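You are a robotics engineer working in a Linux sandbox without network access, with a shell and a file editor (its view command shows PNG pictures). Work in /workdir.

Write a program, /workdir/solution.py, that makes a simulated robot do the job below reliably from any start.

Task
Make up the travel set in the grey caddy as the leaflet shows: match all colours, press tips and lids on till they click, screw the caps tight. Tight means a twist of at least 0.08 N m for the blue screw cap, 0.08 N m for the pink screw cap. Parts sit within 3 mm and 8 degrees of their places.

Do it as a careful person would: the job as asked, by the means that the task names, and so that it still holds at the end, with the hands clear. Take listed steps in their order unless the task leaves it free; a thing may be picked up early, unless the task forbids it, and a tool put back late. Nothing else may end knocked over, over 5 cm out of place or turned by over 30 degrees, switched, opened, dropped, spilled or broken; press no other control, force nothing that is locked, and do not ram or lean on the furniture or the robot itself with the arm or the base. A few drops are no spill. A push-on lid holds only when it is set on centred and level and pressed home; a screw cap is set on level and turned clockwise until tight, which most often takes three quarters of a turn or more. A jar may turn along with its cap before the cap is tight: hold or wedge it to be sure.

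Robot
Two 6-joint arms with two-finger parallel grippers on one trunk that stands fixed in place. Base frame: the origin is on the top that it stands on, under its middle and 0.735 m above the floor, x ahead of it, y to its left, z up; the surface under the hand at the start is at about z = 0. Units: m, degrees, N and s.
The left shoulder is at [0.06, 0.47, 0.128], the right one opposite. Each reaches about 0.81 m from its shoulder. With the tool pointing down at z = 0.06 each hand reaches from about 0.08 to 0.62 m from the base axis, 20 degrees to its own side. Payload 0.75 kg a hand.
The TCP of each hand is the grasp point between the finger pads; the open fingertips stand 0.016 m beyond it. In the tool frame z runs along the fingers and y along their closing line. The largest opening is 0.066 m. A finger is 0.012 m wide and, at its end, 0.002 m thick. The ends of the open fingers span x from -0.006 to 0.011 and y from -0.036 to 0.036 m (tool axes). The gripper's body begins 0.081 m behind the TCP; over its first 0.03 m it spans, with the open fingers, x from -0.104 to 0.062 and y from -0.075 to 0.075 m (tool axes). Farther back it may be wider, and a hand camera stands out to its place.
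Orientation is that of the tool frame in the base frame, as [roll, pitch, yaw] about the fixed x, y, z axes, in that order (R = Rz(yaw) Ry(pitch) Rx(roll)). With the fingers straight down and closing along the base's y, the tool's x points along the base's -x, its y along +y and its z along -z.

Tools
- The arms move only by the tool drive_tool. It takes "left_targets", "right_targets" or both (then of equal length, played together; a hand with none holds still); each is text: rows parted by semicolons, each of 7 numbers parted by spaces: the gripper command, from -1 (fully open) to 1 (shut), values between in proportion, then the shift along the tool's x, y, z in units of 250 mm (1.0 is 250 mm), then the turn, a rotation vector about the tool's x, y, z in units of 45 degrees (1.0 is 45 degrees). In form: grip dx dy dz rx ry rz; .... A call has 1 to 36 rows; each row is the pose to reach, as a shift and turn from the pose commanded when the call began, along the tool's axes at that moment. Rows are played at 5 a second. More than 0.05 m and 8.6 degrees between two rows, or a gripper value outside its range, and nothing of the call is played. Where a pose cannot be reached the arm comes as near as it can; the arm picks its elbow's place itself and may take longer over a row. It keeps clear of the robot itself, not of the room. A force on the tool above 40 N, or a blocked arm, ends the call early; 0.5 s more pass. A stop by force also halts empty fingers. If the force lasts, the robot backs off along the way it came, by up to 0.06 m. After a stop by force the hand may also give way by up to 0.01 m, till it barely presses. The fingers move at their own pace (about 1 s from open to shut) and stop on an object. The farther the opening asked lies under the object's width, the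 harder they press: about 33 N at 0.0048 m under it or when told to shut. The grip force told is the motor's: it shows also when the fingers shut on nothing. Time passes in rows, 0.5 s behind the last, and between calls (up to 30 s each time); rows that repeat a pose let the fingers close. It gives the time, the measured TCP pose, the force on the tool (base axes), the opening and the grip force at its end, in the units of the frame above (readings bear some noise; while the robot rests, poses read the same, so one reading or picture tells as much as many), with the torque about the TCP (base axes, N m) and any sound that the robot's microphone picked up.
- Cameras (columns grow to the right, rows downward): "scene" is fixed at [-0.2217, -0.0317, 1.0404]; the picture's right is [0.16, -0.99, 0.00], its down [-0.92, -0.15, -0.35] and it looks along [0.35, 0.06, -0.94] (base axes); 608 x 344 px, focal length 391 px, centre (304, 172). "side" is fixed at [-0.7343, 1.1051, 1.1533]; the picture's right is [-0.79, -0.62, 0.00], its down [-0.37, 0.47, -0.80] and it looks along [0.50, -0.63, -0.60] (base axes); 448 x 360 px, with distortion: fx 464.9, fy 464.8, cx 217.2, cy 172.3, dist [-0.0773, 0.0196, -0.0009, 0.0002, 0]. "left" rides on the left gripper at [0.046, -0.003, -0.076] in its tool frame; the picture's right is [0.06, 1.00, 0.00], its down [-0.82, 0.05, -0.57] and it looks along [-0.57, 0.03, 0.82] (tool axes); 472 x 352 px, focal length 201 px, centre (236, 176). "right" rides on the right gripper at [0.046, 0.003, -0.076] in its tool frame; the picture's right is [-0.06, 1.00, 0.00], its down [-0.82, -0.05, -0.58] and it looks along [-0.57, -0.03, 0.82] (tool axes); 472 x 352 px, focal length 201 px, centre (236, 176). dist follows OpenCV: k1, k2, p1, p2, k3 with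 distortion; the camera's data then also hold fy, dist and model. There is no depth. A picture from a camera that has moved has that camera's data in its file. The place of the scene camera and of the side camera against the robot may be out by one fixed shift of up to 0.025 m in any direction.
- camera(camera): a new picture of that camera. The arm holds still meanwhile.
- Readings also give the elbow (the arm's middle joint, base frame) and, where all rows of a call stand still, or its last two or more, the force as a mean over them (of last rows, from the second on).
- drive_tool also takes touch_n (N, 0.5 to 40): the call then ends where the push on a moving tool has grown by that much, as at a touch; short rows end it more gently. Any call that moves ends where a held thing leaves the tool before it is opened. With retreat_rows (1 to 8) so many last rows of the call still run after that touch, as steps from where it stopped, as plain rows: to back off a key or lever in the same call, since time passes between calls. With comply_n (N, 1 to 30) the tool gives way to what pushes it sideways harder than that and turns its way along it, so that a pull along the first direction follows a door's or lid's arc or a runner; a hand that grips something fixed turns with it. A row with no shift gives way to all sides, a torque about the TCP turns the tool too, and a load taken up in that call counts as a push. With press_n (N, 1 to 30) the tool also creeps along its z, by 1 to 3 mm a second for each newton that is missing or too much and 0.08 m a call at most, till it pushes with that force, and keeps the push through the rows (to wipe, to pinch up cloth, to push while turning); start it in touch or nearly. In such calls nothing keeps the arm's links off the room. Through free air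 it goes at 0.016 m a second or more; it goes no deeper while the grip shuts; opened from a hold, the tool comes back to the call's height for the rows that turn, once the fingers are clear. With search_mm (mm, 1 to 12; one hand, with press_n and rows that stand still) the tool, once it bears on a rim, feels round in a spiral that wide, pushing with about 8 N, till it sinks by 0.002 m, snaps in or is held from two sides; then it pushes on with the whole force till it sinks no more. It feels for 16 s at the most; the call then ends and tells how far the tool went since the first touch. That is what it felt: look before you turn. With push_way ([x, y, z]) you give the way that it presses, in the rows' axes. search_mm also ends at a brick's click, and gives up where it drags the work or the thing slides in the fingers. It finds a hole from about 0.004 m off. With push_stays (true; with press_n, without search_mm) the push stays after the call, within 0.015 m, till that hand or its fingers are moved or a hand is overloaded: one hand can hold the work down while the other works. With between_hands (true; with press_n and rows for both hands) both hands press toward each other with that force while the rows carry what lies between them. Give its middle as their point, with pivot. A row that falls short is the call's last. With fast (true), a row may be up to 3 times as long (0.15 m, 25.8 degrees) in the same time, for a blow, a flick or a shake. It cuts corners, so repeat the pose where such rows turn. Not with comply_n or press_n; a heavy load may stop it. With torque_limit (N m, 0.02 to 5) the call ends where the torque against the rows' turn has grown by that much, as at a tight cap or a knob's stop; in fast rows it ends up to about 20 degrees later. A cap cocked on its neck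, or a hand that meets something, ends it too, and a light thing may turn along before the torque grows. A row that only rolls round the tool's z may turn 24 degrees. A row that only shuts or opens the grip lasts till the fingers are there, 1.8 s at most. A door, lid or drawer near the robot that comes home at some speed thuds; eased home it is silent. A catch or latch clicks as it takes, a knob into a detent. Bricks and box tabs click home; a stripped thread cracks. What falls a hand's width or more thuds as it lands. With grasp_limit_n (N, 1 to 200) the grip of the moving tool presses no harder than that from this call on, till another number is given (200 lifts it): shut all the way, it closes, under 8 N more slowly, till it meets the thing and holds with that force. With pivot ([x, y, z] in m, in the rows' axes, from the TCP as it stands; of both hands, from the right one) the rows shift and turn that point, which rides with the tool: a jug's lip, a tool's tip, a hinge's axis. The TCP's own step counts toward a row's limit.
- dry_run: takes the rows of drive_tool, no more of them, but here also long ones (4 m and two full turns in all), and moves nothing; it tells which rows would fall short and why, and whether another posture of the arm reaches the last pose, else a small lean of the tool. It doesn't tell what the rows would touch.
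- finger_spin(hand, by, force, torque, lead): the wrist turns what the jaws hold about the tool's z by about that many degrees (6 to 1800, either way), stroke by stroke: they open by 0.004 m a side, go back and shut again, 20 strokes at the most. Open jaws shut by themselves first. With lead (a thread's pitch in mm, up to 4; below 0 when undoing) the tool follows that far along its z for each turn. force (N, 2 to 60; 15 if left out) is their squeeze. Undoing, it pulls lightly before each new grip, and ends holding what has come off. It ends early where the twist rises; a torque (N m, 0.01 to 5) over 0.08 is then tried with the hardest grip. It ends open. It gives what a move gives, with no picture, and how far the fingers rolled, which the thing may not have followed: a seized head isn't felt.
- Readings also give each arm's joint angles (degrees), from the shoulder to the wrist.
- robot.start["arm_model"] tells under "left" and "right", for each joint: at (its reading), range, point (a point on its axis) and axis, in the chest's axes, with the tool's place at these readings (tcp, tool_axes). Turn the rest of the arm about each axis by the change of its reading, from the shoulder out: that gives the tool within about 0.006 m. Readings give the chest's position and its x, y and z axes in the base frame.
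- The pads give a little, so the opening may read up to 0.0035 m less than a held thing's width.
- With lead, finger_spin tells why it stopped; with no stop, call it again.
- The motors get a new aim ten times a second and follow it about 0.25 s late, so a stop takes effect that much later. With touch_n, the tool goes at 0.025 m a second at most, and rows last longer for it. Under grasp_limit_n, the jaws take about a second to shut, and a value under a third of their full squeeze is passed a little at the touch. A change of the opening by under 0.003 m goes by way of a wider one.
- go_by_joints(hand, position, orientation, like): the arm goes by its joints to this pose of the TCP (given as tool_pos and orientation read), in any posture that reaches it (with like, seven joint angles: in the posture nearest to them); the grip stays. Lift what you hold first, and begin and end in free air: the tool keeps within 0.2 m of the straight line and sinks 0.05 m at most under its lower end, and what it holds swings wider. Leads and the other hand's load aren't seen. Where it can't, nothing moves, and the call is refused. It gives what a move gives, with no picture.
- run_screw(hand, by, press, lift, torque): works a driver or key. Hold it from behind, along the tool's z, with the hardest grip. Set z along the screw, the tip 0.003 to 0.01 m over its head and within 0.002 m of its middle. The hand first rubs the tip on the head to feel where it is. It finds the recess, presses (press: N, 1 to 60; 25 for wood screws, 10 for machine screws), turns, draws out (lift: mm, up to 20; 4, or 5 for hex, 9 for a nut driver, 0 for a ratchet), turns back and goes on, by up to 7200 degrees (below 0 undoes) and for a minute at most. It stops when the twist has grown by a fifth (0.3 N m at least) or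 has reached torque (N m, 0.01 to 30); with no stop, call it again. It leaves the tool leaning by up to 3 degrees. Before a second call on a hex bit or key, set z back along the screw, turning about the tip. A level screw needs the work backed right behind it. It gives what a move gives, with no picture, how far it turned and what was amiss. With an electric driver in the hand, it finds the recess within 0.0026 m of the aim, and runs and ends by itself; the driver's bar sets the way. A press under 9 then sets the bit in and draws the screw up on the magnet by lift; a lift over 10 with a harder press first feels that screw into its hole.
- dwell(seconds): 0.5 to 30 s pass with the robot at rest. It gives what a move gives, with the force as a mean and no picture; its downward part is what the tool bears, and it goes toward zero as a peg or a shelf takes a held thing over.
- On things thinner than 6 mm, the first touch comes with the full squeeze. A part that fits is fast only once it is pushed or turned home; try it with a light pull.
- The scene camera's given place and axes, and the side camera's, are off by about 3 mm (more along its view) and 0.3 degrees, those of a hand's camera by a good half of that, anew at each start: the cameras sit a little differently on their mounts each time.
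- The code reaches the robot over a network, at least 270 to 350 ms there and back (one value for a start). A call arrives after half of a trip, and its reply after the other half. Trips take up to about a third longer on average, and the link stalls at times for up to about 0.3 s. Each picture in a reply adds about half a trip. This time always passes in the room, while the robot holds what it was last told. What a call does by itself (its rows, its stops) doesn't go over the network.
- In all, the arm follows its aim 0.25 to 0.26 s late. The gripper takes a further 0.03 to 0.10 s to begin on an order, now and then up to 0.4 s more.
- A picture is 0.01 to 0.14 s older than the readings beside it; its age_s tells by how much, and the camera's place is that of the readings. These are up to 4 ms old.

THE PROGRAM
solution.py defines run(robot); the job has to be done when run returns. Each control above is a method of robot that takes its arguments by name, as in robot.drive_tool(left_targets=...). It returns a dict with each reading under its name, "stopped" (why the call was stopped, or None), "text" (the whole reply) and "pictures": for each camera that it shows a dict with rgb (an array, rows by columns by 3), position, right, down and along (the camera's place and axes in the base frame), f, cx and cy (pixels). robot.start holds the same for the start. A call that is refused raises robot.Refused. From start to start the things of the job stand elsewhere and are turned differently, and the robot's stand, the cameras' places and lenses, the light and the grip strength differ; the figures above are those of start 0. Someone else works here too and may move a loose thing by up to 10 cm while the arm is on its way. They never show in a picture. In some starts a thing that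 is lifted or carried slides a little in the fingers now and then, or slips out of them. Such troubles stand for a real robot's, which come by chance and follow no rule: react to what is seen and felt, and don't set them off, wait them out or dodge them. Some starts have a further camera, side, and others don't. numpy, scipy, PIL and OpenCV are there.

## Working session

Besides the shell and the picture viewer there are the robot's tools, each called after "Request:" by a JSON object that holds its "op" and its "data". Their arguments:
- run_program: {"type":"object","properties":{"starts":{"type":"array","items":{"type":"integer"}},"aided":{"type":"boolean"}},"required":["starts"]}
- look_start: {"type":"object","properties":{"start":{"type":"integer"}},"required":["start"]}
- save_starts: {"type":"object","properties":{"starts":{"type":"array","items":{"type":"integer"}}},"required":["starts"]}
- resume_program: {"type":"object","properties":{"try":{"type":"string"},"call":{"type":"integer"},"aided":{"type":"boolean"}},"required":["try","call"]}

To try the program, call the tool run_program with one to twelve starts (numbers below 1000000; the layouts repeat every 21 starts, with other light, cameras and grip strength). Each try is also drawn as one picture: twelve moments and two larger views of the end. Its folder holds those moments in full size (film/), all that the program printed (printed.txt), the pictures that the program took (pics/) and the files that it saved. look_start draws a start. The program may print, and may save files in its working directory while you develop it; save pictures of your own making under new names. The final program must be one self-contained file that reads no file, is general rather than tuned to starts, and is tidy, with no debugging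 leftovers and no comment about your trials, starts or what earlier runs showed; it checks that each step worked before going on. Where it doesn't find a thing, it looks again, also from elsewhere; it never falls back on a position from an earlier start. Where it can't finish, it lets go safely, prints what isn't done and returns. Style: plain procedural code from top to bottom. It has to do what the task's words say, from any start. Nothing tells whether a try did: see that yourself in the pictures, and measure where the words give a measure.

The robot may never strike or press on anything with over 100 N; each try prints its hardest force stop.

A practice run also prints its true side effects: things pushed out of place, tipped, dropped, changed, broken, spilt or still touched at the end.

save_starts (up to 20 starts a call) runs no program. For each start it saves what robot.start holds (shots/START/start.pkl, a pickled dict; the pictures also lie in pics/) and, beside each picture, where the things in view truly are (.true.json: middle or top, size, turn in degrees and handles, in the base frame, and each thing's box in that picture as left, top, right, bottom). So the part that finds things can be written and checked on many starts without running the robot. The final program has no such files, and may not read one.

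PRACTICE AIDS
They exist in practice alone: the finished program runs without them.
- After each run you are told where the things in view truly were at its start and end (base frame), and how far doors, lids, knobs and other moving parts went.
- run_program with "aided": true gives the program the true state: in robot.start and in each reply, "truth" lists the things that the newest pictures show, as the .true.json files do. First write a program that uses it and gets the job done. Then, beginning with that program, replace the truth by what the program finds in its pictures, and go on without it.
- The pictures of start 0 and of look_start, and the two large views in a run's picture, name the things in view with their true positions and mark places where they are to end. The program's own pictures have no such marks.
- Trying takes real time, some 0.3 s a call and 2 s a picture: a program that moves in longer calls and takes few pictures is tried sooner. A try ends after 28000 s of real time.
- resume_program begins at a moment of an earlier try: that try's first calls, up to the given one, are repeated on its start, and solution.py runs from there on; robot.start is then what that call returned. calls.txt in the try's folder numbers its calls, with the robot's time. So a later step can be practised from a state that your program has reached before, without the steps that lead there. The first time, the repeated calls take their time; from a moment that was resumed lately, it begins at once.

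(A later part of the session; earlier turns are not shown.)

```bash
cd /workdir && cat src/4_see.py
```

```text
# ---------------------------------------------------------------- seeing

# A finger's outline as its hand's camera sees it: x, y beyond the pad, z.
FINGER_OUTLINE = np.array([(-1.2, 0, 15.5), (7.2, 0, 15.5), (7.2, 2, 15.5), (25.5, 19, -36), (32, 90, -49), (-13, 90, -62),
                           (-13, 8, -64), (-24, 7.5, -56), (-25, 6.7, -51)]) * MM
# Hue (degrees), its tolerance, and the least and greatest saturation of each colour.
TINTS = {'blue': (213, 22, 0.3, 1.2), 'pink': (329, 38, 0.17, 1.2), 'green': (143, 34, 0.2, 1.2),
         'yellow': (53, 11, 0.52, 1.2), 'wood': (36, 16, 0.18, 0.62)}
RAY_STEPS = np.r_[1:10, np.geomspace(10.5, 260, 24)] * MM


def camera_pose(picture):
    u, _, v = np.linalg.svd(np.array([picture['right'], picture['down'], picture['along']], float).T)
    return pose(u @ v, picture['position'])


def camera_of(view):
    return tool_pose(view['hand'], view['q']) @ arms[view['hand']]['mount']


def pixels(view, local):
    return local[..., :2] / np.maximum(local[..., 2:], 1e-3) * view['focal'] + view['middle']


def sample(image, at, outside=0, method=cv2.INTER_LINEAR):
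    """The image's values at these pixels."""
    flat = np.clip(at, -99, 9999).reshape(-1, 2).astype(np.float32)
    padded = np.vstack([flat, np.zeros((-len(flat) % 512 + 512, 2), np.float32)]).reshape(-1, 512, 2)
    values = cv2.remap(image, padded, None, method, borderValue=(outside,) * 4)
    return values.reshape(-1, *image.shape[2:])[:len(flat)].reshape(at.shape[:-1] + image.shape[2:])


def prepare(view):
    """Works out all that follows from the picture and the present calibration."""
    arm = arms[view['hand']]
    view['camera'] = camera_of(view)
    view['tool'] = tool_pose(view['hand'], view['q'])
    view['rgb'] = np.minimum(view['raw'] * arm['balance'], 255).astype(np.float32)
    fingers = np.zeros(view['rgb'].shape[:2], np.uint8)
    for side in (1, -1):
        outline = (FINGER_OUTLINE + [0, view['width'] / 2, 0]) * [1, side, 1]
        cv2.fillPoly(fingers, [np.round(pixels(view, mapped(inverse(arm['mount']), outline))).astype(np.int32)], 1)
    rim = cv2.dilate(fingers, np.ones((19, 19), np.uint8)) * (view['raw'].max(2) < 70)
    view['fingers'] = cv2.dilate(np.maximum(cv2.erode(fingers, np.ones((3, 3), np.uint8)), rim), np.ones((3, 3), np.uint8))
    view['tones'] = {}
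    return view


def joints_in_picture(view):
    """The joint readings at the moment of the picture; the arm may have crept since its last reply."""
    arm = arms[view['hand']]
    if 'camera shift' not in arm:
        return view['q']
    return backward(view['hand'], inverse(arm['camera shift']) @ view['given'] @ inverse(arm['given mount']))


def look(hand):
    picture = listen(session['robot'].camera(camera=hand))['pictures'][hand]
    arm = arms[hand]
    view = {'hand': hand, 'q': arm['q'], 'given': camera_pose(picture), 'width': arm['width'], 'raw': picture['rgb'],
            'focal': picture['f'], 'middle': np.array([picture['cx'], picture['cy']]) - 0.5}
    view['q'] = arm['q'] = joints_in_picture(view)
    if arm['part']:
        place[arm['part']] = tool_pose(hand) @ arm['hold']
    return prepare(view)


def learn_mount(hand, views):
    """A picture gives its camera's place as tool pose, mount and one fixed shift; this finds the last two."""
    views = [view for view in views if view['hand'] == hand]
    tools, cameras = forward(hand, np.array([view['q'] for view in views])), np.array([view['given'] for view in views])
    matrix = np.vstack([np.c_[tool[:3, :3], np.eye(3)] for tool in tools] + [np.c_[np.zeros((3, 3)), 0.1 * np.eye(3)]])
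    values = np.linalg.lstsq(matrix, np.r_[(cameras - tools)[:, :3, 3].ravel(), 0, 0, 0], rcond=None)[0]
    mount = pose(Rotation.from_matrix((inverse(tools) @ cameras)[:, :3, :3]).mean().as_matrix(), values[:3])
    arms[hand].update({'mount': mount, 'given mount': mount, 'camera shift': shift(*values[3:])})
    for view in views:
        view['q'] = joints_in_picture(view)


def tone(view, colour):
    """For each pixel: up to 1 where it has this colour, down to -1 where it has not."""
    if colour not in view['tones']:
        smooth = cv2.GaussianBlur(view['rgb'], (0, 0), 0.6)
        hue, saturation, value = cv2.split(cv2.cvtColor(smooth, cv2.COLOR_RGB2HSV))
        if colour in TINTS:
            middle, spread, least, most = TINTS[colour]
            terms = [(spread - abs((hue - middle + 180) % 360 - 180)) / 5, (saturation - least) / 0.06,
                     (most - saturation) / 0.06, (value - 35) / 15]
        else:
            grey = (view['fingers'] == 0) & (saturation < 0.15) & (value > 80)
            grey = (grey & (value > 0.75 * np.median(np.r_[value[grey], 190]))).astype(np.float32)
            warm = np.log(value + 10) + 1.5 * (smooth[..., 0] - smooth[..., 2]) / (value + 10) * (colour == 'white')
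            small = [cv2.GaussianBlur(image[::4, ::4], (0, 0), 8) for image in (grey * warm + 0.0053, grey + 0.001)]
            lighter = warm - cv2.resize(small[0] / small[1], value.shape[::-1])
            terms = {'white': [np.maximum((lighter - 0.1) / 0.15, np.minimum((value - 245) / 10, 0.1)), (0.17 - saturation) / 0.04],
                     'dark': [(-0.45 - lighter) / 0.12, (0.45 - saturation) / 0.1]}[colour]
        view['tones'][colour] = np.clip(np.min(terms, 0), -1, 1).astype(np.float32)
    return view['tones'][colour]


def behind_fingers(view, points, at):
    between = abs(mapped(inverse(view['tool']), points)[..., Y]) < view['width'] / 2 + 0.002
    covered = sample(view['fingers'], at, 2, cv2.INTER_NEAREST)
    return (covered == 2) | ((covered == 1) & ~between)


def hidden(view, points, things):
    """Whether one of the things stands between each point and the camera."""
    sight = view['camera'][:3, 3] - points
    steps = np.minimum(RAY_STEPS, length(sight)[:, None])
    return (distance(points[:, None] + unit(sight)[:, None] * steps[..., None], things, 0.0) < -0.4 * MM).any(1)


def edges_in_view(name, frame, view, things):
    """The edges of a thing that should show: points on it, pixels, outward normals, colour mixes and weights."""
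    edges = SHAPES[name]['edges']
    sight = mapped(inverse(frame), view['camera'][:3, 3]) - edges[:, :3]
    first, second = ((edges[:, k:k + 3] * sight).sum(1) > 0 for k in (6, 9))
    edges = edges[np.where(edges[:, 18] == 2, first | second, first != second)]
    outward = np.where(edges[:, 18:] == 2, edges[:, 12:15], unit(edges[:, 6:9] + edges[:, 9:12]))
    seen = inverse(view['camera']) @ frame
    at, ahead, out = (pixels(view, mapped(seen, edges[:, :3] + step)) for step in (0, edges[:, 3:6], outward * 1e-4))
    normals = unit((ahead - at)[:, ::-1] * [1, -1])
    normals *= np.where((normals * (out - at)).sum(1) < 0, -1, 1)[:, None]
    points = mapped(frame, edges[:, :3])
    keep = mapped(seen, edges[:, :3])[:, Z] > 0.02
    for step in (-2.5, 2.5):
        keep &= ~behind_fingers(view, points, at + step * normals)
    keep[keep] = ~hidden(view, points[keep], {**things, name: frame})
    return edges[keep, :3], at[keep], normals[keep], edges[keep, 15:18], np.minimum(length(ahead - at)[keep] / 2, 1.5)


def find_edges(view, at, normals, mixes, reach):
    """How far along its normal each edge truly lies, and how distinct it is there."""
    steps = np.arange(-reach - 1.5, reach + 1.6, 0.5)
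    line = at[:, None] + steps[:, None] * normals[:, None]
    along = normals[:, None, ::-1] * [0.7, -0.7]
    colours = sum(sample(view['rgb'], line + k * along, 0, cv2.INTER_CUBIC) for k in (-1, 0, 1)) / 3
    drops = (2 * (colours[:, 1:-3] - colours[:, 3:-1]) + colours[:, :-4] - colours[:, 4:]) / 4
    slope = np.where(mixes.any(1)[:, None], (drops * mixes[:, None]).sum(2), abs(drops.mean(2)))
    before, peak, after = slope[:, :-2], slope[:, 1:-1], slope[:, 2:]
    steps = steps[3:-3]
    merit = np.sqrt(np.clip(peak - 3, 0, 40)) * np.exp(-(steps / reach) ** 2) * (peak >= before) * (peak >= after)
    best = np.arange(len(at)), merit.argmax(1)
    fine = 0.25 * (before[best] - after[best]) / np.minimum(before[best] - 2 * peak[best] + after[best], -1e-6)
    return steps[best[1]] + np.clip(fine, -0.5, 0.5), np.clip(peak[best] / 14, 0, 1) * (merit[best] > 0)


def ring_tones(view, face, radii, things):
    """Log brightness along rings on a round face that looks along its z (a row for each), and how well the view shows them."""
    sight = mapped(inverse(face), view['camera'][:3, 3])
    ring = rotated(turn(Z, np.arange(0, 360, 15) * DEG), [MM, 0, 0])
    points = mapped(face, np.vstack([ring * radius + 0.5 * MM * UP for radius in radii]))
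    at = pixels(view, mapped(inverse(view['camera']), points))
    shown = (~behind_fingers(view, points, at) & ~hidden(view, points, things)).reshape(len(radii), -1).all(0)
    tones = np.log(sample(view['rgb'], at).max(1) + 10).reshape(len(radii), -1)
    if shown.mean() < 0.6:
        return tones, 0
    return tones[:, shown], max(unit(sight)[Z] - 0.35, 0) * (0.1 / length(sight)) ** 2


def edge_on(name, frame, view):
    """Whether the thing is the mirror and the camera stands in its plane, so that nothing within that plane can be judged."""
    return name == 'mirror' and abs(mapped(inverse(frame), view['camera'][:3, 3])[Y]) < 0.03


def fit(name, expected, views, spread, pivot=None, start=None, reaches=(5, 3, 2, 1.5), things=None, riders=()):
    """Fits a thing, together with these riders, to the edges in the views.

    It may move from the expected pose by about spread: mm along and degrees about the axes of pivot. Gives the
    pose, the share of its edges that were found, their number, and what they tell about the move.
    """
    pivot = pose(position=expected[:3, 3]) if pivot is None else pivot
    things = all_but(name) if things is None else things
    stiffness = np.diag(1 / (np.array(spread) * [MM, MM, MM, DEG, DEG, DEG]) ** 2)
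    home_pose = inverse(pivot) @ expected
    move = pose() if start is None else inverse(pivot) @ start @ inverse(home_pose)
    members = {name: home_pose, **{rider: home_pose @ inverse(place[name]) @ place[rider] for rider in riders}}
    for reach in reaches:
        found = []
        for view in views:
            for member, frame in members.items():
                points, at, normals, mixes, sizes = edges_in_view(member, pivot @ move @ frame, view, things)
                along, strength = find_edges(view, at, normals, mixes, reach)
                found.append((view, mapped(frame, points), at + along[:, None] * normals, normals, sizes, strength))
        for _ in range(3):
            information, pull, matched, total = np.zeros((6, 6)), np.zeros(6), 0.0, 1e-6
            for view, points, at, normals, sizes, strength in found:
                seen = inverse(view['camera']) @ pivot
                levers = rotated(move, points)
                local = mapped(seen, levers + move[:3, 3])
                misses = ((pixels(view, local) - at) * normals).sum(1)
                slopes = np.c_[normals, -(normals * local[:, :2]).sum(1) / local[:, 2]] * view['focal'] / local[:, 2:]
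                slopes = slopes @ seen[:3, :3]
                rows = np.c_[slopes, np.cross(levers, slopes)]
                if edge_on(name, expected, view):
                    across = np.outer(home_pose[:3, Y], home_pose[:3, Y])
                    rows = np.c_[rows[:, :3] @ across, rows[:, 3:] - rows[:, 3:] @ across]
                weights = sizes * strength / (1 + (misses / (0.3 * reach)) ** 2) / 0.5 ** 2
                information += rows.T @ (rows * weights[:, None])
                pull += rows.T @ (weights * misses)
                matched += (sizes * (strength > 0.3) * (abs(misses) < 0.8)).sum()
                total += sizes.sum()
            move = nudged(move, -np.linalg.solve(information + stiffness, pull + stiffness @ offset(move, pose())))
    return {'pose': pivot @ move @ home_pose, 'share': matched / total, 'count': matched, 'total': total, 'information': information,
            'move': offset(move, pose()) / [MM, MM, MM, DEG, DEG, DEG]}
```

```bash
cd /workdir && cat src/5_find.py
```

```text
# ---------------------------------------------------------------- finding things

def blobs(view, colour, least=4):
    """Middle (pixels) and area of each patch of this colour."""
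    mask = ((tone(view, colour) > 0) & (view['fingers'] == 0)).astype(np.uint8)
    _, _, stats, middles = cv2.connectedComponentsWithStats(mask)
    keep = stats[1:, cv2.CC_STAT_AREA] >= least
    return middles[1:][keep], stats[1:, cv2.CC_STAT_AREA][keep]


def on_level(view, at, height):
    """Where the rays through these pixels meet a level plane."""
    rays = rotated(view['camera'], np.c_[(at - view['middle']) / view['focal'], np.ones(len(at))])
    eye = view['camera'][:3, 3]
    return eye + rays * ((height - eye[Z]) / np.minimum(rays[:, Z], -1e-3))[..., None]


def on_table(points):
    return (points[..., X] > -0.13) & (points[..., X] < 0.52) & (abs(points[..., Y]) < 0.56)


def caddy_in(view, guesses=(), least=0.6):
    """The caddy's pose as this one view has it, found by pairs of its coloured dots; None if it doesn't show."""
    eye, dots, guesses = view['camera'][:3, 3], [], list(guesses)
    for colour in ('blue', 'pink', 'green'):
        at, areas = blobs(view, colour, 3)
        points = on_level(view, at, CADDY_TOP * MM)
        usual = np.pi * (DOTS[colour][2] * MM * view['focal'] / mapped(inverse(view['camera']), points)[:, Z]) ** 2
        keep = on_table(points) & (areas < 2.5 * usual) & (areas > 0.15 * usual)
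        dots += [(np.r_[DOTS[colour][:2], CADDY_TOP] * MM, point) for point in points[keep]]
    for k, (own_a, a) in enumerate(dots):
        for own_b, b in dots[:k]:
            scale = length(own_b - own_a) / length(b - a)
            if 0.82 < scale < 1.22:
                yaw = np.arctan2(*(b - a)[1::-1]) - np.arctan2(*(own_b - own_a)[1::-1])
                guesses.append(shift(*(eye + scale * (a - eye))) @ turn(Z, yaw) @ shift(*-own_a))
    quick = [fit('caddy', guess, [view], (8, 8, 8, 4, 4, 4), reaches=(6, 4), things={}) for guess in guesses]
    best = None
    for trial in sorted(quick, key=lambda trial: -trial['count'])[:3]:
        trial = fit('caddy', trial['pose'], [view], (20, 20, 20, 8, 8, 8), reaches=(5, 3, 3, 2, 1.5), things={})
        if trial['share'] > least and trial['count'] > (best['count'] if best else 70):
            best = trial
    return best


def calibrate(sightings):
    """Fits both arms' joint errors and camera mounts to sightings of the caddy; gives the caddy's pose."""
    spread = np.r_[[3 * DEG] * 6, [2 * MM] * 3, [0.2 * DEG] * 3, 0.025 * DEG, 0.02 * DEG, 0.12 * DEG, 4 * MM, 4 * MM, 1.5 * MM]
    guess = upright(shift(z=-sightings[0]['pose'][Z, 3]) @ sightings[0]['pose'])

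    def adopt(values):
        for hand, own in zip(HANDS, values[:36].reshape(2, 18) * spread):
            arms[hand].update(error=own[:6], mount=arms[hand]['given mount'] @ nudged(pose(), own[6:12]),
                              flex=FLEX + [0, own[12], own[13], own[14], own[14], 0], base=shift(*own[15:]))
        return nudged(guess, [values[36] * 0.05, values[37] * 0.05, 0, 0, 0, values[38] * 0.2])

    def misses(values):
        caddy, result = adopt(values), [values]
        for hand in HANDS:
            own = [s for s in sightings if s['view']['hand'] == hand]
            if own:
                cameras = tool_pose(hand, np.array([s['view']['q'] for s in own])) @ arms[hand]['mount']
                result += [s['scale'] @ offset(camera @ s['seen'], caddy) for s, camera in zip(own, cameras)]
        return np.concatenate(result)

    for sighting in sightings:
        play_of_joints = jacobian(sighting['view']['hand'], sighting['view']['q'], guess[:3, 3]) * 0.04 * DEG
        doubt = np.linalg.inv(sighting['information'] + np.eye(6)) + play_of_joints @ play_of_joints.T
        sighting['scale'] = np.linalg.cholesky(np.linalg.inv(doubt)).T
    values = least_squares(misses, np.zeros(39), max_nfev=8).x
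    values = least_squares(misses, values, loss='soft_l1', max_nfev=10).x
    for sighting, miss in zip(sorted(sightings, key=lambda s: s['view']['hand']), misses(values)[39:].reshape(-1, 6)):
        sighting['miss'] = length(miss)
    return adopt(values)


def balance_colours(views):
    for hand in HANDS:
        colours = np.vstack([view['raw'][::4, ::4][view['fingers'][::4, ::4] == 0] for view in views if view['hand'] == hand])
        plain = colours[(colours.min(1) > 100) & (colours.max(1) < 245) & (colours.min(1) > 0.72 * colours.max(1))]
        cast = np.median(plain / plain.mean(1, keepdims=True), 0)
        arms[hand]['balance'] = cast.max() / cast


def sight_caddy(views, guesses=()):
    sightings = []
    for view in views:
        found = caddy_in(prepare(view), guesses)
        if found:
            sightings.append({**found, 'view': view, 'seen': inverse(view['camera']) @ found['pose']})
    return sightings


# ---------------------------------------------------------------- finding parts

# Tilts in which each kind of part comes to rest on a level face, and others to try for one that leans on something.
RESTS = {'bottle': ((0, 90), (50,)), 'cap': ((0, 90, 180), ()), 'tip': ((0, 104, 65), ()), 'lid': ((0, 90, 180), (20,)),
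         'case': ((0,), ()), 'applicator': ((90,), (0,)), 'mirror': ((90,), (0,)), 'board': ((0,), ())}
# What each board holds upright, and where.
HOLDERS = {'left board': ('applicator', (0, 65, 8)), 'right board': ('mirror', (0, 66, 8))}
HELD_UPRIGHT = ('applicator', 'mirror')
# The turn about its axis that leaves a part as it was; those not named are round.
SYMMETRY = {'bottle': 90, 'case': 360, 'mirror': 360}
LOOSE = ('blue bottle', 'pink bottle', 'blue cap', 'pink cap', 'blue tip', 'pink tip', 'green lid', 'case', 'white lid')


def kind(name):
    return name.split()[-1]


def middle_of(name, frame):
    return mapped(frame, SHAPES[name]['centre'])


def ground(points):
    """Height of the table, board or caddy under each point."""
    heights = np.zeros(points.shape[:-1])
    for name, top in (('left board', BOARD_TOP), ('right board', BOARD_TOP), ('caddy', CADDY_TOP)):
        if name in place:
            over = (abs(mapped(inverse(place[name]), points)[..., :2]) < SHAPES[name]['half'][:2] - 1.5 * MM).all(-1)
            heights[over] = top * MM
    return heights


def dropped(name, frames):
    """The poses, raised or lowered till the thing touches the ground."""
    if name in ('leaflet', 'case', *HOLDERS):
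        return frames
    points = mapped(frames, SHAPES[name]['hull'])
    return shift(z=(ground(points) - points[..., Z]).max(-1)) @ frames


def silhouette(view, name):
    mask = np.zeros(view['fingers'].shape, np.uint8)
    local = mapped(inverse(view['camera']) @ place[name], SHAPES[name]['hull'])
    if local[:, Z].min() > 0.02:
        outline = cv2.convexHull(np.round(pixels(view, local)).astype(np.int32))
        cv2.polylines(cv2.fillConvexPoly(mask, outline, 1), [outline], True, 1, 3)
    return mask


def evidence(view, name):
    """What each pixel says for a thing's colour, and whether it has a say at all.

    Pixels that the fingers or other parts account for have none; colour on the leaflet or off the table counts less.
    """
    if 'plain' not in view:
        at = np.mgrid[:view['fingers'].shape[0]:4, :view['fingers'].shape[1]:4][::-1].reshape(2, -1).T + 1.5
        floor, eye = on_level(view, at, 0), view['camera'][:3, 3]
        plain = on_table(floor)
        if name != 'leaflet':
            near, far = mapped(inverse(place['leaflet']), eye), mapped(inverse(place['leaflet']), floor)
            on_panel = near + (far - near) * (near[Z] / (near[Z] - far[:, Z:]))
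            plain &= (far[:, Z] > 0) | (abs(on_panel - SHAPES['leaflet']['centre']) > SHAPES['leaflet']['half'])[:, :2].any(1)
        plain = cv2.resize(plain.reshape(-1, (view['fingers'].shape[1] + 3) // 4).astype(np.float32), view['fingers'].shape[::-1])
        if name != 'leaflet':
            view['plain'] = plain
    say = 1 - view['fingers']
    for other in SEATS:
        if other in place and other != name:
            say &= 1 - silhouette(view, other)
    most = 0.4 + 0.6 * (plain if name == 'leaflet' else view['plain'])
    colour = cv2.dilate(tone(view, SHAPES[name]['colour']), np.ones((3, 3) if name == 'case' else (1, 1)))
    return cv2.merge([np.clip(colour, -0.3 if name == 'case' else -0.8, most) * say, say.astype(np.float32)])


def coverage(name, frames, views, maps, stride=1):
    """For each pose: how much of the picture speaks for it less how much against it, and how much has a say."""
    total, skin = np.zeros(frames.shape[:-2] + (2,)), SHAPES[name]['skin'][::stride]
    for view, image in zip(views, maps):
        seen = inverse(view['camera']) @ frames
        local, faces = mapped(seen, skin[:, :3]), rotated(seen, skin[:, 3:])
        sizes = np.maximum(-(faces * local).sum(-1), 0) * (local[..., Z] > 0.03) / np.maximum(local[..., Z], 0.03) ** 3
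        weight = stride * view['focal'] ** 2 * length(middle_of(name, seen))[..., None] / 0.25
        total += weight * (sample(image, pixels(view, local)) * sizes[..., None]).sum(-2)
    return total[..., 0], total[..., 1]


def views_on(point, views, things):
    """Indices of the views that have the point in sight."""
    chosen = []
    for k, view in enumerate(views):
        local = mapped(inverse(view['camera']), point)
        inside = (abs(pixels(view, local) - view['middle']) < view['middle'] + 20).all()
        if local[Z] > 0.03 and inside and not hidden(view, point[None], things)[0]:
            chosen.append(k)
    return chosen


def rest_poses(name):
    """The ways in which a thing may lie, with its middle at the origin."""
    if name == 'leaflet':
        return turn(Z, np.arange(-120, -59, 10) * DEG) @ turn(X, 62 * DEG) @ shift(*-SHAPES[name]['skin'][:, :3].mean(0))
    about = SHAPES[name]['skin'][:, :3].mean(0)
    frames = []
    for tilt in sum(RESTS[kind(name)], ()):
        span = 360 if tilt % 180 else {'board': 180, 'mirror': 180, 'bottle': 90}.get(kind(name), 1)
        frames.append(turn(Z, np.arange(0, span, 22.5) * DEG) @ turn(X, tilt * DEG) @ shift(*-about))
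    return np.concatenate(frames)


def patches(image, level):
    """Middle (pixels) and area of each patch over this level, save the faint ones."""
    _, labels, stats, middles = cv2.connectedComponentsWithStats((image > level).astype(np.uint8))
    return [(middles[k], stats[k, cv2.CC_STAT_AREA]) for k in np.unique(labels[image > max(level, 0.45)])]


def seeds_of(name, views, maps):
    """Rest poses laid on each patch of the thing's colour."""
    rests = rest_poses(name)
    usual = length(SHAPES[name]['skin'][:, 3:]).sum() / 4
    heights = -mapped(rests, SHAPES[name]['hull'])[..., Z].min(-1)
    if name in ('leaflet', 'case'):
        heights = -rests[:, Z, 3] + 4 * MM * (name == 'case')
    for view, image in zip(views, maps):
        for at, area in patches(image[..., 0], 0.15) + patches(image[..., 0], 0.7) * (name == 'white lid'):
            points = on_level(view, at[None], heights[:, None])[:, 0]
            share = area / usual * (length(points[0] - view['camera'][:3, 3]) / view['focal']) ** 2
            if area >= 5 and 0.08 < share < 6 and on_table(points[0]) and SIDE.get(name.split()[0], 0) * points[0, Y] >= 0:
                frames = shift(*points.T) @ rests
                lifts = (dropped(name, frames) - frames)[:, Z, 3]
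                yield points[0] + lifts[0] * UP, dropped(name, shift(*on_level(view, at[None], (heights + lifts)[:, None])[:, 0].T) @ rests)


def improved(name, frame, views, maps):
    """Searches round a pose for one that covers its colour better."""
    rng = np.random.default_rng(0)
    size = SHAPES[name]['half'][:2].min() * 1.4
    tipping = 0 if name in ('leaflet', *HOLDERS) else 8 * DEG
    spread = np.r_[[min(0.3 * size, 0.02) + 0.002] * 2, 0.003 * (name == 'case'), tipping, tipping, 12 * DEG]
    for scale in (1, 1, 0.7, 0.5, 0.35, 0.25):
        about = pose(position=mapped(frame, SHAPES[name]['skin'][:, :3].mean(0)))
        steps = rng.normal(0, 1, (48, 6)) * spread * scale * rng.integers(0, 2, (48, 2))[:, [0, 0, 0, 1, 1, 0]]
        frames = dropped(name, nudged(about, steps) @ inverse(about) @ frame)
        frame = frames[coverage(name, frames, views, maps, 2)[0].argmax()]
    return frame


def candidates(name, views, count=5):
    """The likeliest poses of a thing, each with the views that show it."""
    maps = [evidence(view, name) for view in views]
    blocking = {other: place[other] for other in ('mast', 'mast foot', 'caddy', 'left base', 'right base')}
    solid = {other: frame for other, frame in all_but(name, 'table', 'caddy', *HOLDERS).items()}
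    found = []
    for point, frames in seeds_of(name, views, maps):
        some = views_on(point, views, blocking if name == 'leaflet' else {**blocking, 'leaflet': place['leaflet']})
        gains = coverage(name, frames, [views[k] for k in some], [maps[k] for k in some], 4)[0]
        for k in np.argsort(-gains)[:3]:
            if gains[k] > 0:
                found.append((gains[k], frames[k], some))
    chosen = []
    for _, frame, some in sorted(found, key=lambda entry: -entry[0]):
        if name != 'leaflet' and distance(mapped(frame, SHAPES[name]['hull']), solid, 0.0).min() < -0.008:
            continue
        if all(length(middle_of(name, frame) - middle_of(name, other)) > 0.012 or frame[:3, Z] @ other[:3, Z] < 0.8 for other, _ in chosen):
            chosen.append((frame, some))
        if len(chosen) == count:
            break
    for frame, some in chosen:
        own, own_maps = [views[k] for k in some], [maps[k] for k in some]
        yield improved(name, frame, own, own_maps), own, own_maps


def centre_of(name, frame):
    return pose(position=middle_of(name, frame))


def may_lean(name, frame, flat=False):
    """Whether anything stands close enough for the part to lean on; a flat part needs something low under its higher side."""
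    points = mapped(frame, SHAPES[name]['centre'] + SHAPES[name]['half'] * np.mgrid[-1:1:9j, -1:1:9j, -1:1:9j].reshape(3, -1).T)
    points = points[(points - middle_of(name, frame))[:, :2] @ frame[:2, Z] * frame[Z, Z] * flat <= 0]
    points[:, Z] = ground(points) + 4.5 * MM
    return distance(points, all_but(name, *(FURNITURE if flat else ())), 0.004).min() < 0.004


def settled(name, frame, leaning):
    """The pose in which a part found about so would rest on a level face; None if it leans too much for that."""
    tilt = min(RESTS[kind(name)][0] + RESTS[kind(name)][1][:kind(name) in HELD_UPRIGHT], key=lambda tilt: abs(tilt * DEG - lean(frame)))
    slack = {'tip': 30, 'applicator': 12, 'mirror': 12, 'cap': 11, 'bottle': 4, 'lid': 13, 'case': 3.5}[kind(name)]
    up = rotated(inverse(frame), UP)
    side = unit(up * [1, 1, 0])
    if kind(name) in ('bottle', 'mirror'):
        side = np.round(side)
    wanted = unit(side * np.sin(tilt * DEG) + UP * np.cos(tilt * DEG))
    about = centre_of(name, frame)
    swing = unit(np.cross(rotated(frame, wanted), UP)) * np.arccos(min(up @ wanted, 1))
    level = nudged(about, np.r_[0, 0, 0, swing]) @ inverse(about) @ frame
    points = mapped(level, SHAPES[name]['hull'])
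    lowest = points[points[:, Z] < points[:, Z].min() + 1.5 * MM]
    drop = min(points[:, Z].min() - np.percentile(ground(lowest), (25, 75), method='nearest'), key=abs)
    return None if drop < -6 * MM or leaning and (length(swing) > slack * DEG or drop > 6 * MM) else raised(level, -drop)


def turned_over(name, frame):
    about = shift(*SHAPES[name]['centre'])
    return frame @ about @ turn(X, np.pi) @ inverse(about)


def wrong_way_round(name, frame, views, uneven=0.22):
    """Whether the views show a cap's bore at the other end; the closed end is all of one tone."""
    votes = 0
    for view in views:
        for sign, end in ((-1, frame), (1, turned_over(name, frame))):
            tones, weight = ring_tones(view, end @ turn(X, np.pi), (2.5, 4.5, 6.5, 9.7), all_but(name))
            votes += sign * weight * np.clip(np.median(np.ptp(tones, axis=0)) - uneven, -0.1, 0.15)
    return votes > 0


def fit_loose(name, expected, views, reaches):
    """Fits a loose part; one that is found to rest on a level face, or has nothing to lean on, is taken to do so exactly."""
    found = fit(name, expected, views, (4, 4, 2, 6, 6, 8), centre_of(name, expected), reaches=reaches)
    if kind(name) == 'cap' and wrong_way_round(name, found['pose'], views):
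        expected = turned_over(name, expected)
        found = fit(name, expected, views, (4, 4, 2, 6, 6, 8), centre_of(name, expected), turned_over(name, found['pose']))
    leaning = may_lean(name, found['pose'])
    if leaning and kind(name) == 'lid':
        # A lid has much the same outline whichever way it leans.
        about = centre_of(name, found['pose'])
        tipped = about @ turn(Z, np.arange(0, 360, 60) * DEG) @ turn(X, 22 * DEG) @ shift(*-SHAPES[name]['centre'])
        trials = [fit(name, frame, views, (4, 4, 2, 6, 6, 8), about, reaches=(4, 3, 2, 1.5)) for frame in dropped(name, tipped)]
        trials = [trial for trial in trials if may_lean(name, trial['pose'], flat=True)]
        found = max([found] + trials, key=lambda trial: trial['count'] * trial['share'])
        leaning = may_lean(name, found['pose'], flat=True) and abs(np.sin(lean(found['pose']))) > np.sin(14 * DEG)
    level = settled(name, found['pose'], leaning)
    if level is not None:
        firm = fit(name, level, views, (3, 3, 1.5, 0.2, 0.2, 3), centre_of(name, level), reaches=(4, 3, 2, 1.5))
        if not leaning or firm['count'] > (0.6 if kind(name) in ('tip', *HELD_UPRIGHT) else 0.85) * found['count']:
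            found = firm
    if kind(name) not in SYMMETRY:
        found['pose'] = found['pose'] @ turn(Z, -heading(inverse(expected) @ found['pose']))
    return found


def lookalikes(name, frame, views):
    """Poses that cover the part's colour just as well, as far as their edges make them worth a try."""
    if name == 'case':
        ring = shift(*SHAPES[name]['skin'][:, :3].mean(0))
        spun = upright(frame @ ring) @ turn(Z, np.arange(0, 360, 15) * DEG) @ inverse(ring)
        near = sorted(views, key=lambda view: -len(edges_in_view(name, frame, view, {})[0]) / length(view['camera'][:3, 3] - frame[:3, 3]))
        trials = [fit(name, other, near[:4], (2, 2, 2, 8, 8, 8), frame @ ring, reaches=(5, 4, 2), things={}) for other in spun]
        return [trial['pose'] for trial in sorted(trials, key=lambda trial: -trial['share'])[:2]]
    return [frame]


def locate(name, views):
    """The best fit of a loose part anywhere in these views, or None."""
    best = None
    for frame, own, maps in [(other, own, maps) for frame, own, maps in candidates(name, views, {'case': 2, 'white lid': 10}.get(name, 5))
                             for other in lookalikes(name, frame, own)]:
        found = fit_loose(name, frame, own, (4, 3, 2, 1.5))
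        gain, area = coverage(name, found['pose'], own, maps)
        found.update(merit=max(gain, 0) * found['share'] ** 2, filled=gain / (area + 1e-6), views=len(own))
        if not best or found['merit'] > best['merit']:
            best = found
    return best


def locate_fixtures(views):
    """Finds the leaflet, the boards and what these hold."""
    frames = [frame for frame, _, _ in candidates('leaflet', views, 3)] + [place['leaflet']]
    for _ in range(2):
        trials = [fit('leaflet', frame, views, (8, 8, 1, 0.3, 0.3, 3), reaches=(8, 6, 4, 3, 2)) for frame in frames]
        place['leaflet'] = max(trials, key=lambda trial: trial['count'])['pose']
        picture = pose(position=mapped(place['leaflet'], SHAPES['leaflet']['skin'][:, :3].mean(0)))
        frames = picture @ turn(Z, np.arange(-6, 7, 3) * DEG) @ inverse(picture) @ place['leaflet']
    for view in views:
        view.pop('plain', None)
    for board, (name, spot) in HOLDERS.items():
        trials = [fit(board, frame @ turn(Z, quarter * DEG), own, (15, 15, 1, 0.2, 0.2, 8), reaches=(14, 10, 6, 4, 2))
                  for frame, own, _ in candidates(board, views, 2) for quarter in (0, 90)]
        if trials:
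            best = max(trials, key=lambda trial: trial['count'])
            frames = [upright(best['pose']) @ turn(Z, half * DEG) @ shift(z=-best['pose'][Z, 3]) for half in (0, 180)]
            held = [fit(name, frame @ shift(*np.array(spot) * MM), views, (2, 2, 1, 1, 1, 2), reaches=(4, 3, 2, 1.5)) for frame in frames]
            k = int(held[1]['count'] > held[0]['count'])
            place[board] = frames[k]
            place[name], status[name] = held[k]['pose'], 'loose'
```

```bash
cd /workdir && cat src/6_plan.py src/9_run.py
```

```text
# ---------------------------------------------------------------- planning grasps

FINGERTIP, PAD_MIDDLE = 16 * MM, 2.5 * MM
ROUND, SQUARE, DIAGONAL = tuple(range(0, 360, 15)), (0, 90, 180, 270), (45, 135, 225, 315)
CROSSWISE = tuple(spin for spin in ROUND if not 45 < spin % 180 < 135)
# Where each kind of part may be pinched: x, z, how far behind the fingertips, the width there, and the closing lines about its axis.
PINCHES = {'bottle': ((0, 38, 7, 26, SQUARE), (0, 34, 4, 26, SQUARE), (0, 34, 4, 32.5, DIAGONAL)),
           'tip': ((0, 15.5, 3, 11, ROUND), (0, 17, 2, 11, ROUND), (0, 8, 4, 14.5, ROUND)),
           'cap': ((0, 21, 8, 23, ROUND), (0, 19, 4, 23, ROUND)),
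           'lid': ((0, 6.5, 4, 29, ROUND), (0, 5.5, 1.5, 29, ROUND)),
           'case': ((18, 14, 2.5, 24, CROSSWISE), (-18, 14, 2.5, 24, CROSSWISE)),
           'mirror': ((0, 33, 7, 4, (0, 180)), (0, 45, 7, 4, (0, 180)), (0, 38, -1, 48, (90, 270))),
           'applicator': ((0, 36, 6, 12, ROUND), (0, 36, 2, 12, ROUND))}
SLANTS = np.arange(-168, 169, 12) * DEG
# A mirror that has fallen flat may go in any of these ways round.
MIRROR_TWINS = shift(z=0.029) @ turn(X, np.pi * np.array([0, 0, 1, 1])) @ turn(Z, np.pi * np.array([0, 1, 0, 1])) @ shift(z=-0.029)
# What it costs to set a part down on the way and take it anew.
DETOUR = 2.0


def hold_of(pinch, slant, spin):
    """A part's pose in the tool frame."""
    x, z, inset = np.array(pinch[:3]) * MM
    return shift(PAD_MIDDLE, 0, FINGERTIP - inset) @ turn(Y, np.pi + slant) @ turn(Z, -spin) @ shift(-x, 0, -z)


def comfort(hand, tools, opening, things, leeway=0.0):
    """For each series of tool poses, a cost that grows near limits and obstacles (inf: impossible)."""
    q = joints_for(hand, tools)
    spare = np.minimum(q - JOINT_RANGE[0], JOINT_RANGE[1] - q) / DEG
    cost = (np.clip(1 - spare / [12, 12, 28, 20, 25, 15], 0, 1) ** 2).sum(-1).max(-1) * 3
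    cost[~(spare + leeway / 2 > [4, 4, 6, 4, 4, 4]).all((-1, -2))] = np.inf
    cost[~(abs(np.diff(q, axis=-2)) < 35 * DEG).all((-1, -2))] = np.inf
    body = {name: frame for name, frame in things.items() if name in FURNITURE and name != 'table' or name == 'leaflet'}
    floor = {name: frame for name, frame in things.items() if name in ('table', 'caddy', *HOLDERS)}
    rest = {name: frame for name, frame in things.items() if name not in body and name not in floor}
    for group, least, ample in ((floor, -0.3, 2.5), (rest, 1, 7), (body, 3, 16), (None, 0, 18)):
        good = np.isfinite(cost)
        if good.any():
            flat = q[good].reshape(-1, 6)
            if group is None:
                gaps = self_clearance(hand, flat, opening, home(other_hand(hand)), ample * MM)
            else:
                gaps = clearance(hand, flat, opening, group, None, ample * MM)
            gaps = gaps.reshape(good.sum(), -1).min(1) / MM
            cost[good] += np.where(gaps + leeway < least, np.inf, 3 * ((ample - gaps) / (ample - least)) ** 2)
    return cost


def cheapest(hand, tools, openings, things, leeway=0.0):
    """Cost of each series of tool poses with the best of the openings (each with its own cost), and that opening."""
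    costs = np.array([comfort(hand, tools, opening, things, leeway) + extra for opening, extra in openings])
    return costs.min(0), np.array(openings)[costs.argmin(0), 0]


def approach(grasp):
    """Tool poses on the way to a grasp, from the last look on, and up again."""
    return np.stack([grasp @ shift(z=-0.04), grasp @ shift(z=-0.018), grasp, raised(grasp, 0.025), raised(grasp, 0.06)], -3)


def grasps_of(name, frame, hand, things, leeway=0.0):
    """The ways in which the hand can take a part that lies so."""
    grasps, twins = [], MIRROR_TWINS if name == 'mirror' and abs(frame[Z, Z]) < 0.7 else [pose()]
    for twin, (rank, pinch) in product(twins, enumerate(PINCHES[kind(name)])):
        width, spins = pinch[3] * MM, np.array(pinch[4]) * DEG
        finger = FINGER_BALLS + [0, width / 2, 0, 0]
        balls = np.vstack([finger, finger * [1, -1, 1, 1], HAND_BALLS])
        holds = hold_of(pinch, SLANTS[:, None], spins)
        tools = frame @ twin @ inverse(holds)
        fits = (tools[..., Z, Z] < -0.45) & (abs(tools[..., Z, Y]) < 0.4)
        fits[fits] = (depth_outside(name, holds[fits], balls[:, :3]) - balls[:, 3]).min(-1) > -0.6 * MM
        tools = tools[fits]
        tight = -(depth_outside(name, holds[fits], balls[:, :3] + [0, 0, 0.002]) - balls[:, 3]).min(-1) / MM
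        costs, openings = cheapest(hand, approach(tools), ((width + 0.018, 0), (width + 0.011, 0.6), (width + 0.006, 1.8)), things, leeway)
        costs += (lean(tools @ turn(X, np.pi)) / (40 * DEG)) ** 2 + (tools[:, Z, Y] / 0.2) ** 2 + 0.3 * rank ** 3 + np.clip(tight - 0.6, 0, 1)
        for tried_name, tried_tool in session['tried']:
            near = length((tools - tried_tool)[:, :3].reshape(-1, 12) * ([1, 1, 1, 30] * 3))
            costs += 3 * (tried_name == name) * np.exp(-(near / 0.7) ** 2)
        for cost, opening, slant, spin in zip(costs, openings, *np.nonzero(fits)):
            if np.isfinite(cost):
                grasps.append({'cost': cost, 'hand': hand, 'pinch': pinch, 'slant': SLANTS[slant], 'spin': spins[spin],
                               'opening': opening, 'twin': twin})
    return grasps


def best_plan(name, grasps, goal, depth, things):
    """The best of the grasps for setting the part down at the goal, coming from depth above it; None if none will do."""
    step = SYMMETRY.get(kind(name), 15) * DEG
    known, best = {}, None
    for grasp in sorted(grasps, key=lambda grasp: grasp['cost']):
        cost = grasp['cost'] + ((grasp['slant'] - 4 * DEG) / (45 * DEG)) ** 2 * (depth > 0)
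        if best and cost >= best['cost'] or depth > 0 and abs(grasp['slant']) > 90 * DEG:
            continue
        spin = (grasp['spin'] + 1e-6) % step
        key = grasp['hand'], grasp['pinch'], grasp['slant'], round(spin, 3)
        if key not in known:
            width, turns = grasp['pinch'][3] * MM, np.arange(0, 359 * DEG, step)
            tools = goal @ turn(Z, turns) @ inverse(hold_of(grasp['pinch'], grasp['slant'], spin))
            series = np.stack([raised(tools, height) for height in (0, depth / 2 + 0.01, depth + 0.025, depth + 0.06)], 1)
            costs, releases = cheapest(grasp['hand'], series, ((width + 0.01, 0), (width + 0.005, 0.5)), things)
            costs += (tools[:, Z, Y] / 0.2) ** 2 + (depth == 0) * (lean(tools @ turn(X, np.pi)) / (40 * DEG)) ** 2
            known[key] = costs.min(), releases[costs.argmin()], turns[costs.argmin()]
        extra, release, turned = known[key]
        if cost + extra < (best['cost'] if best else np.inf):
            best = {**grasp, 'cost': cost + extra, 'release': release, 'turn': turned + spin - grasp['spin']}
    return best


def free_spots(name, hand):
    """Open, level places that the hand reaches with ease; the best first."""
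    grid = np.mgrid[0.0:0.44:0.02, 0.08:0.44:0.02, 0:1].reshape(3, -1).T * [1, SIDE[hand], 1]
    around = ground(grid[:, None] + rotated(turn(Z, np.arange(0, 360, 30) * DEG), [0.045, 0, 0]))
    grid[:, Z] = around.max(1)
    room = distance(grid + 0.012 * UP, all_but(name, 'table', *HOLDERS), 0.1)
    level = (np.ptp(around, axis=1) == 0) & (distance(grid + 0.004 * UP, all_but(name, 'table'), 0.01) > 0.003)
    for board in HOLDERS:
        if board in place:
            posts = mapped(place[board], np.c_[SHAPES[board]['blocks'][1:, :2], np.zeros(3)])
            level &= length((grid[:, None] - posts)[..., :2]).min(1) > 0.05
    merit = room - 0.4 * abs(length((grid - SHOULDER[hand])[:, :2]) - 0.3) - ~level
    spots = []
    for k in np.argsort(-merit):
        if len(spots) < 2 and level[k] and room[k] > 0.04 and all(length(grid[k] - spot) > 0.08 for spot in spots):
            spots.append(grid[k])
    return spots


def resting_poses(name, spot):
    """The ways in which a part can be left on this spot."""
    frames = []
    for tilt in RESTS[kind(name)][0][:2]:
        span = 360 if tilt or name == 'case' else 1
        frames += list(turn(Z, np.arange(0, span, 40) * DEG) @ turn(X, tilt * DEG) @ shift(*-SHAPES[name]['centre']))
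    return [shift(*spot) @ raised(frame, -mapped(frame, SHAPES[name]['hull'])[:, Z].min()) for frame in frames]


def plan_for(name, aside=False):
    """How to bring the part to its seat or, where that is awkward, first to a better place (its 'stop'); None if there is no way."""
    if kind(name) not in SYMMETRY:
        axis = place[name][:3, Z]
        place[name] = shift(*place[name][:3, 3]) @ turn(Z, np.arctan2(axis[Y], axis[X])) @ turn(Y, lean(place[name]))
    things, detour = all_but(name), DETOUR * (1 + 2 * session['moved'].count(name))
    seat, depth = None if aside else seat_of(name), SEATS[name][2] * MM
    # A part that seems to lie a little above or under the ground is on it, so the fingers have that much room.
    frame = dropped(name, place[name])
    frame = frame if abs(frame - place[name])[Z, 3] < 0.0045 else place[name]
    for leeway in (0, 2, 4.5):
        grasps = {hand: grasps_of(name, frame, hand, things, leeway) for hand in HANDS}
        best = None if aside else best_plan(name, grasps['left'] + grasps['right'], seat, depth, things)
        for hand in sorted(HANDS, key=lambda hand: -SIDE[hand] * place[name][Y, 3]):
            if not grasps[hand] or best and best['cost'] < min(grasp['cost'] for grasp in grasps[hand]) + detour:
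                continue
            for stop in (stop for spot in free_spots(name, hand) for stop in resting_poses(name, spot)):
                first = best_plan(name, grasps[hand], stop, 0, things)
                if not first or best and first['cost'] + detour > best['cost']:
                    continue
                second = {'cost': 0} if aside else best_plan(name, grasps_of(name, stop, hand, things), seat, depth, things)
                cost = first['cost'] + detour + (second['cost'] if second else 30)
                if not best or cost < best['cost']:
                    best = {**first, 'cost': cost, 'stop': stop}
        if best:
            return best
    return None


def overhead(hand, tool, opening):
    """Joint angles above this tool pose: clear of any part, as far as the arm can rise there."""
    low = clearance(hand, joints_for(hand, tool), opening, {'table': pose()}, load_of(hand), SAFE_HEIGHT)[0]
    tools = raised(tool, (SAFE_HEIGHT - low) * np.linspace(1, 0, 6))
    good = np.isfinite(comfort(hand, tools[:, None], opening, all_but(arms[hand]['part'])))
    return joints_for(hand, tools[good.argmax() if good.any() else -1])


def viewpoints(point, taken):
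    """Hands and joint angles for a look at the point; the best come first, and differ most from the views taken."""
    yaw, pitch, roll = np.mgrid[0:360:30, -25:26:25, -25:26:25].reshape(3, -1)
    tools = pointing_down(*point, yaw, pitch, roll) @ shift(0.026, 0, -0.14)
    tools = raised(tools, np.maximum(SAFE_HEIGHT + 0.025 - tools[:, Z, 3], 0))
    options = []
    for hand in HANDS:
        q, cameras = joints_for(hand, tools), tools @ arms[hand]['mount']
        costs = comfort(hand, tools[:, None], OPEN, place) + 0.3 * abs(q - arms[hand]['q']).max(1) + (not parked(other_hand(hand)))
        for view in taken:
            costs += 3 * np.exp(-(length(cameras[:, :3, 3] - view['camera'][:3, 3]) / 0.1) ** 2)
        for k in np.flatnonzero(np.isfinite(costs)):
            options.append((costs[k] + 5 * hidden({'camera': cameras[k]}, point[None] + 0.03 * UP, all_but(*SEATS))[0], hand, q[k]))
    return [option[1:] for option in sorted(options, key=lambda option: option[0])]


# ---------------------------------------------------------------- the job

# Tool poses of the right hand (x, y, z, yaw, pitch, roll) that show the table, and the caddy from all sides.
SURVEY = ((0.11, -0.17, 0.18, -30, 10, -20), (0.15, 0, 0.16, -30, -20, -10), (0.11, -0.11, 0.16, 75, -20, -20),
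          (0.14, -0.22, 0.16, 75, 20, 30), (0.15, -0.06, 0.15, 180, -10, 0), (0.21, -0.08, 0.17, 165, -30, -30),
          (0.26, -0.26, 0.24, 165, 30, 20))
# The leaflet's steps.
STEPS = (('blue bottle', 'pink bottle'), ('blue tip', 'pink tip'), ('blue cap', 'pink cap'), ('case',),
         ('green lid', 'white lid'), ('mirror',), ('applicator',))


def begin(robot):
    session.clear()
    session.update(robot=robot, work='caddy', tried=[], moved=[], offered=set(), fast=set(), astray=False,
                   vain={name: [] for name in SEATS})
    status.update(dict.fromkeys(SEATS, 'lost'))
    place.clear()
    place.update(FURNITURE, leaflet=shift(0.355, 0, 0) @ turn(Z, -90 * DEG) @ LEAFLET_PANEL)
    for hand in HANDS:
        picture = robot.start['pictures'].get(hand) or robot.camera(camera=hand)['pictures'][hand]
        mount = inverse(read_pose(robot.start, hand)) @ camera_pose(picture)
        arms[hand] = {'sure': False, 'bias': np.zeros(6), 'balance': np.ones(3, np.float32), 'opening': OPEN, 'part': None,
                      'mount': mount, 'given mount': mount}
    forget_errors()
    note(robot.start)


def forget_errors():
    for arm in arms.values():
        arm.update(error=np.zeros(6), flex=np.zeros(6), base=pose())


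def survey_pictures(step_aside):
    views = []
    for hand in sorted(HANDS, key=lambda hand: -abs(tool_pose(hand)[Y, 3])):
        travel(hand, home(hand), OPEN)
    for hand in HANDS:
        for spot in SURVEY:
            mirrored = np.multiply(np.add(spot, (0, step_aside, 0, 0, 0, 0)), (1, -1, 1, -1, 1, -1) if hand == 'left' else 1)
            try:
                travel(hand, joints_for(hand, pointing_down(*mirrored)))
                stay(hand)
                views.append(look(hand))
            except Trouble as trouble:
                print(trouble)
        travel(hand, home(hand))
    return views


def survey():
    """Looks over the table with both hands, learns the arms' errors from the caddy, and finds everything."""
    for step_aside in (0, 0.03, -0.03):
        forget_errors()
        views = survey_pictures(step_aside)
        for hand in HANDS:
            learn_mount(hand, views)
        balance_colours(views)
        sightings = sight_caddy(views)
        if len(sightings) < 4:
            continue
        sightings = sight_caddy(views, [calibrate(sightings)])
        place['caddy'] = calibrate(sightings)
        dbg('misses', np.array([sighting['miss'] for sighting in sightings]))
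        good = [sighting['view']['hand'] for sighting in sightings if sighting['miss'] < 6]
        if min(map(good.count, HANDS)) >= 3 and len(good) >= len(sightings) - 2:
            break
    if 'caddy' not in place:
        raise Trouble('the caddy is not to be seen')
    locate_fixtures([prepare(view) for view in views])
    for name in LOOSE:
        found = locate(name, views)
        if found:
            place[name], status[name] = found['pose'], 'loose' if convincing(found) else 'lost'
        dbg('found', name, status[name], found and (middle_of(name, found['pose']) / MM, lean(found['pose']) / DEG, found['share'], found['filled']))


def ready(name):
    """Whether the part is still to be done and not given up for lost, and what must come before it is done."""
    before = name.replace('cap', 'tip') if kind(name) == 'cap' else SEATS[name][0]
    return status[name] != 'done' and len(session['vain'][name]) < 3 and status.get(before, 'done') == 'done'


def in_the_way(name):
    """The loose part that lies closest by this one or its seat, if any lies close and has not been moved yet."""
    points = np.vstack([mapped(frame, SHAPES[name]['hull']) for frame in (place[name], seat_of(name))])
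    gaps = {other: distance(points, {other: place[other]}, 0.03).min() for other in LOOSE
            if other != name and status[other] == 'loose' and other not in session['moved']}
    return min((other for other in gaps if gaps[other] < 0.025), key=gaps.get, default=None)


def work_on(name, make_room):
    """Goes on with a part from however it stands, till it is done or there is trouble."""
    session['work'] = name
    try:
        for _ in range(5):
            dbg('== ', name, status[name])
            if session['astray']:
                hunt_caddy()
            elif status[name] == 'lost':
                hunt(name)
            elif status[name] == 'loose' and make_room and in_the_way(name):
                deliver(in_the_way(name), aside=True)
            elif status[name] == 'loose':
                deliver(name)
            elif status[name] == 'started' and kind(name) == 'cap':
                screw(name)
            elif status[name] == 'started':
                push_again(name)
            dbg_truth(name)
            if status[name] == 'done':
                break
    except Trouble as trouble:
        print('%s: %s' % (name, trouble))
        dbg('TROUBLE', name, trouble)
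        for hand in HANDS:
            recover(hand)


def inspect():
    """Looks at the set from up to three sides; a part that shows at home in none of the views is looked for anew."""
    views, doubtful = [], [name for name in SEATS if status[name] == 'done' and kind(name) != 'tip']
    while doubtful and len(views) < 3:
        view = look_at(place['caddy'][:3, 3] + 0.04 * UP, views)
        if not view:
            return
        views.append(view)
        heights = {name: height_in_seat(name, view) for name in doubtful}
        doubtful = [name for name in doubtful if heights[name] is None or heights[name] > 3.5 * MM]
        dbg('doubtful', doubtful)
    status.update(dict.fromkeys(doubtful, 'lost'))


def make_up_set():
    for round_number in range(2):
        for step in STEPS:
            for attempt in range(10 - 6 * round_number):
                for name in filter(ready, step):
                    work_on(name, attempt in (2, 4, 7))
            dbg_checkpoint(step[0])
        if not round_number:
            inspect()


def run(robot):
    begin(robot)
    try:
        survey()
        dbg_checkpoint('survey')
        make_up_set()
    except Trouble as trouble:
        print(trouble)
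    for hand in sorted(HANDS, key=parked):
        try:
            park(hand)
        except Trouble as trouble:
            print(trouble)
    missing = [name for name in SEATS if status[name] != 'done']
    print('Not done: ' + ', '.join(missing) if missing else 'The travel set is made up.')
```

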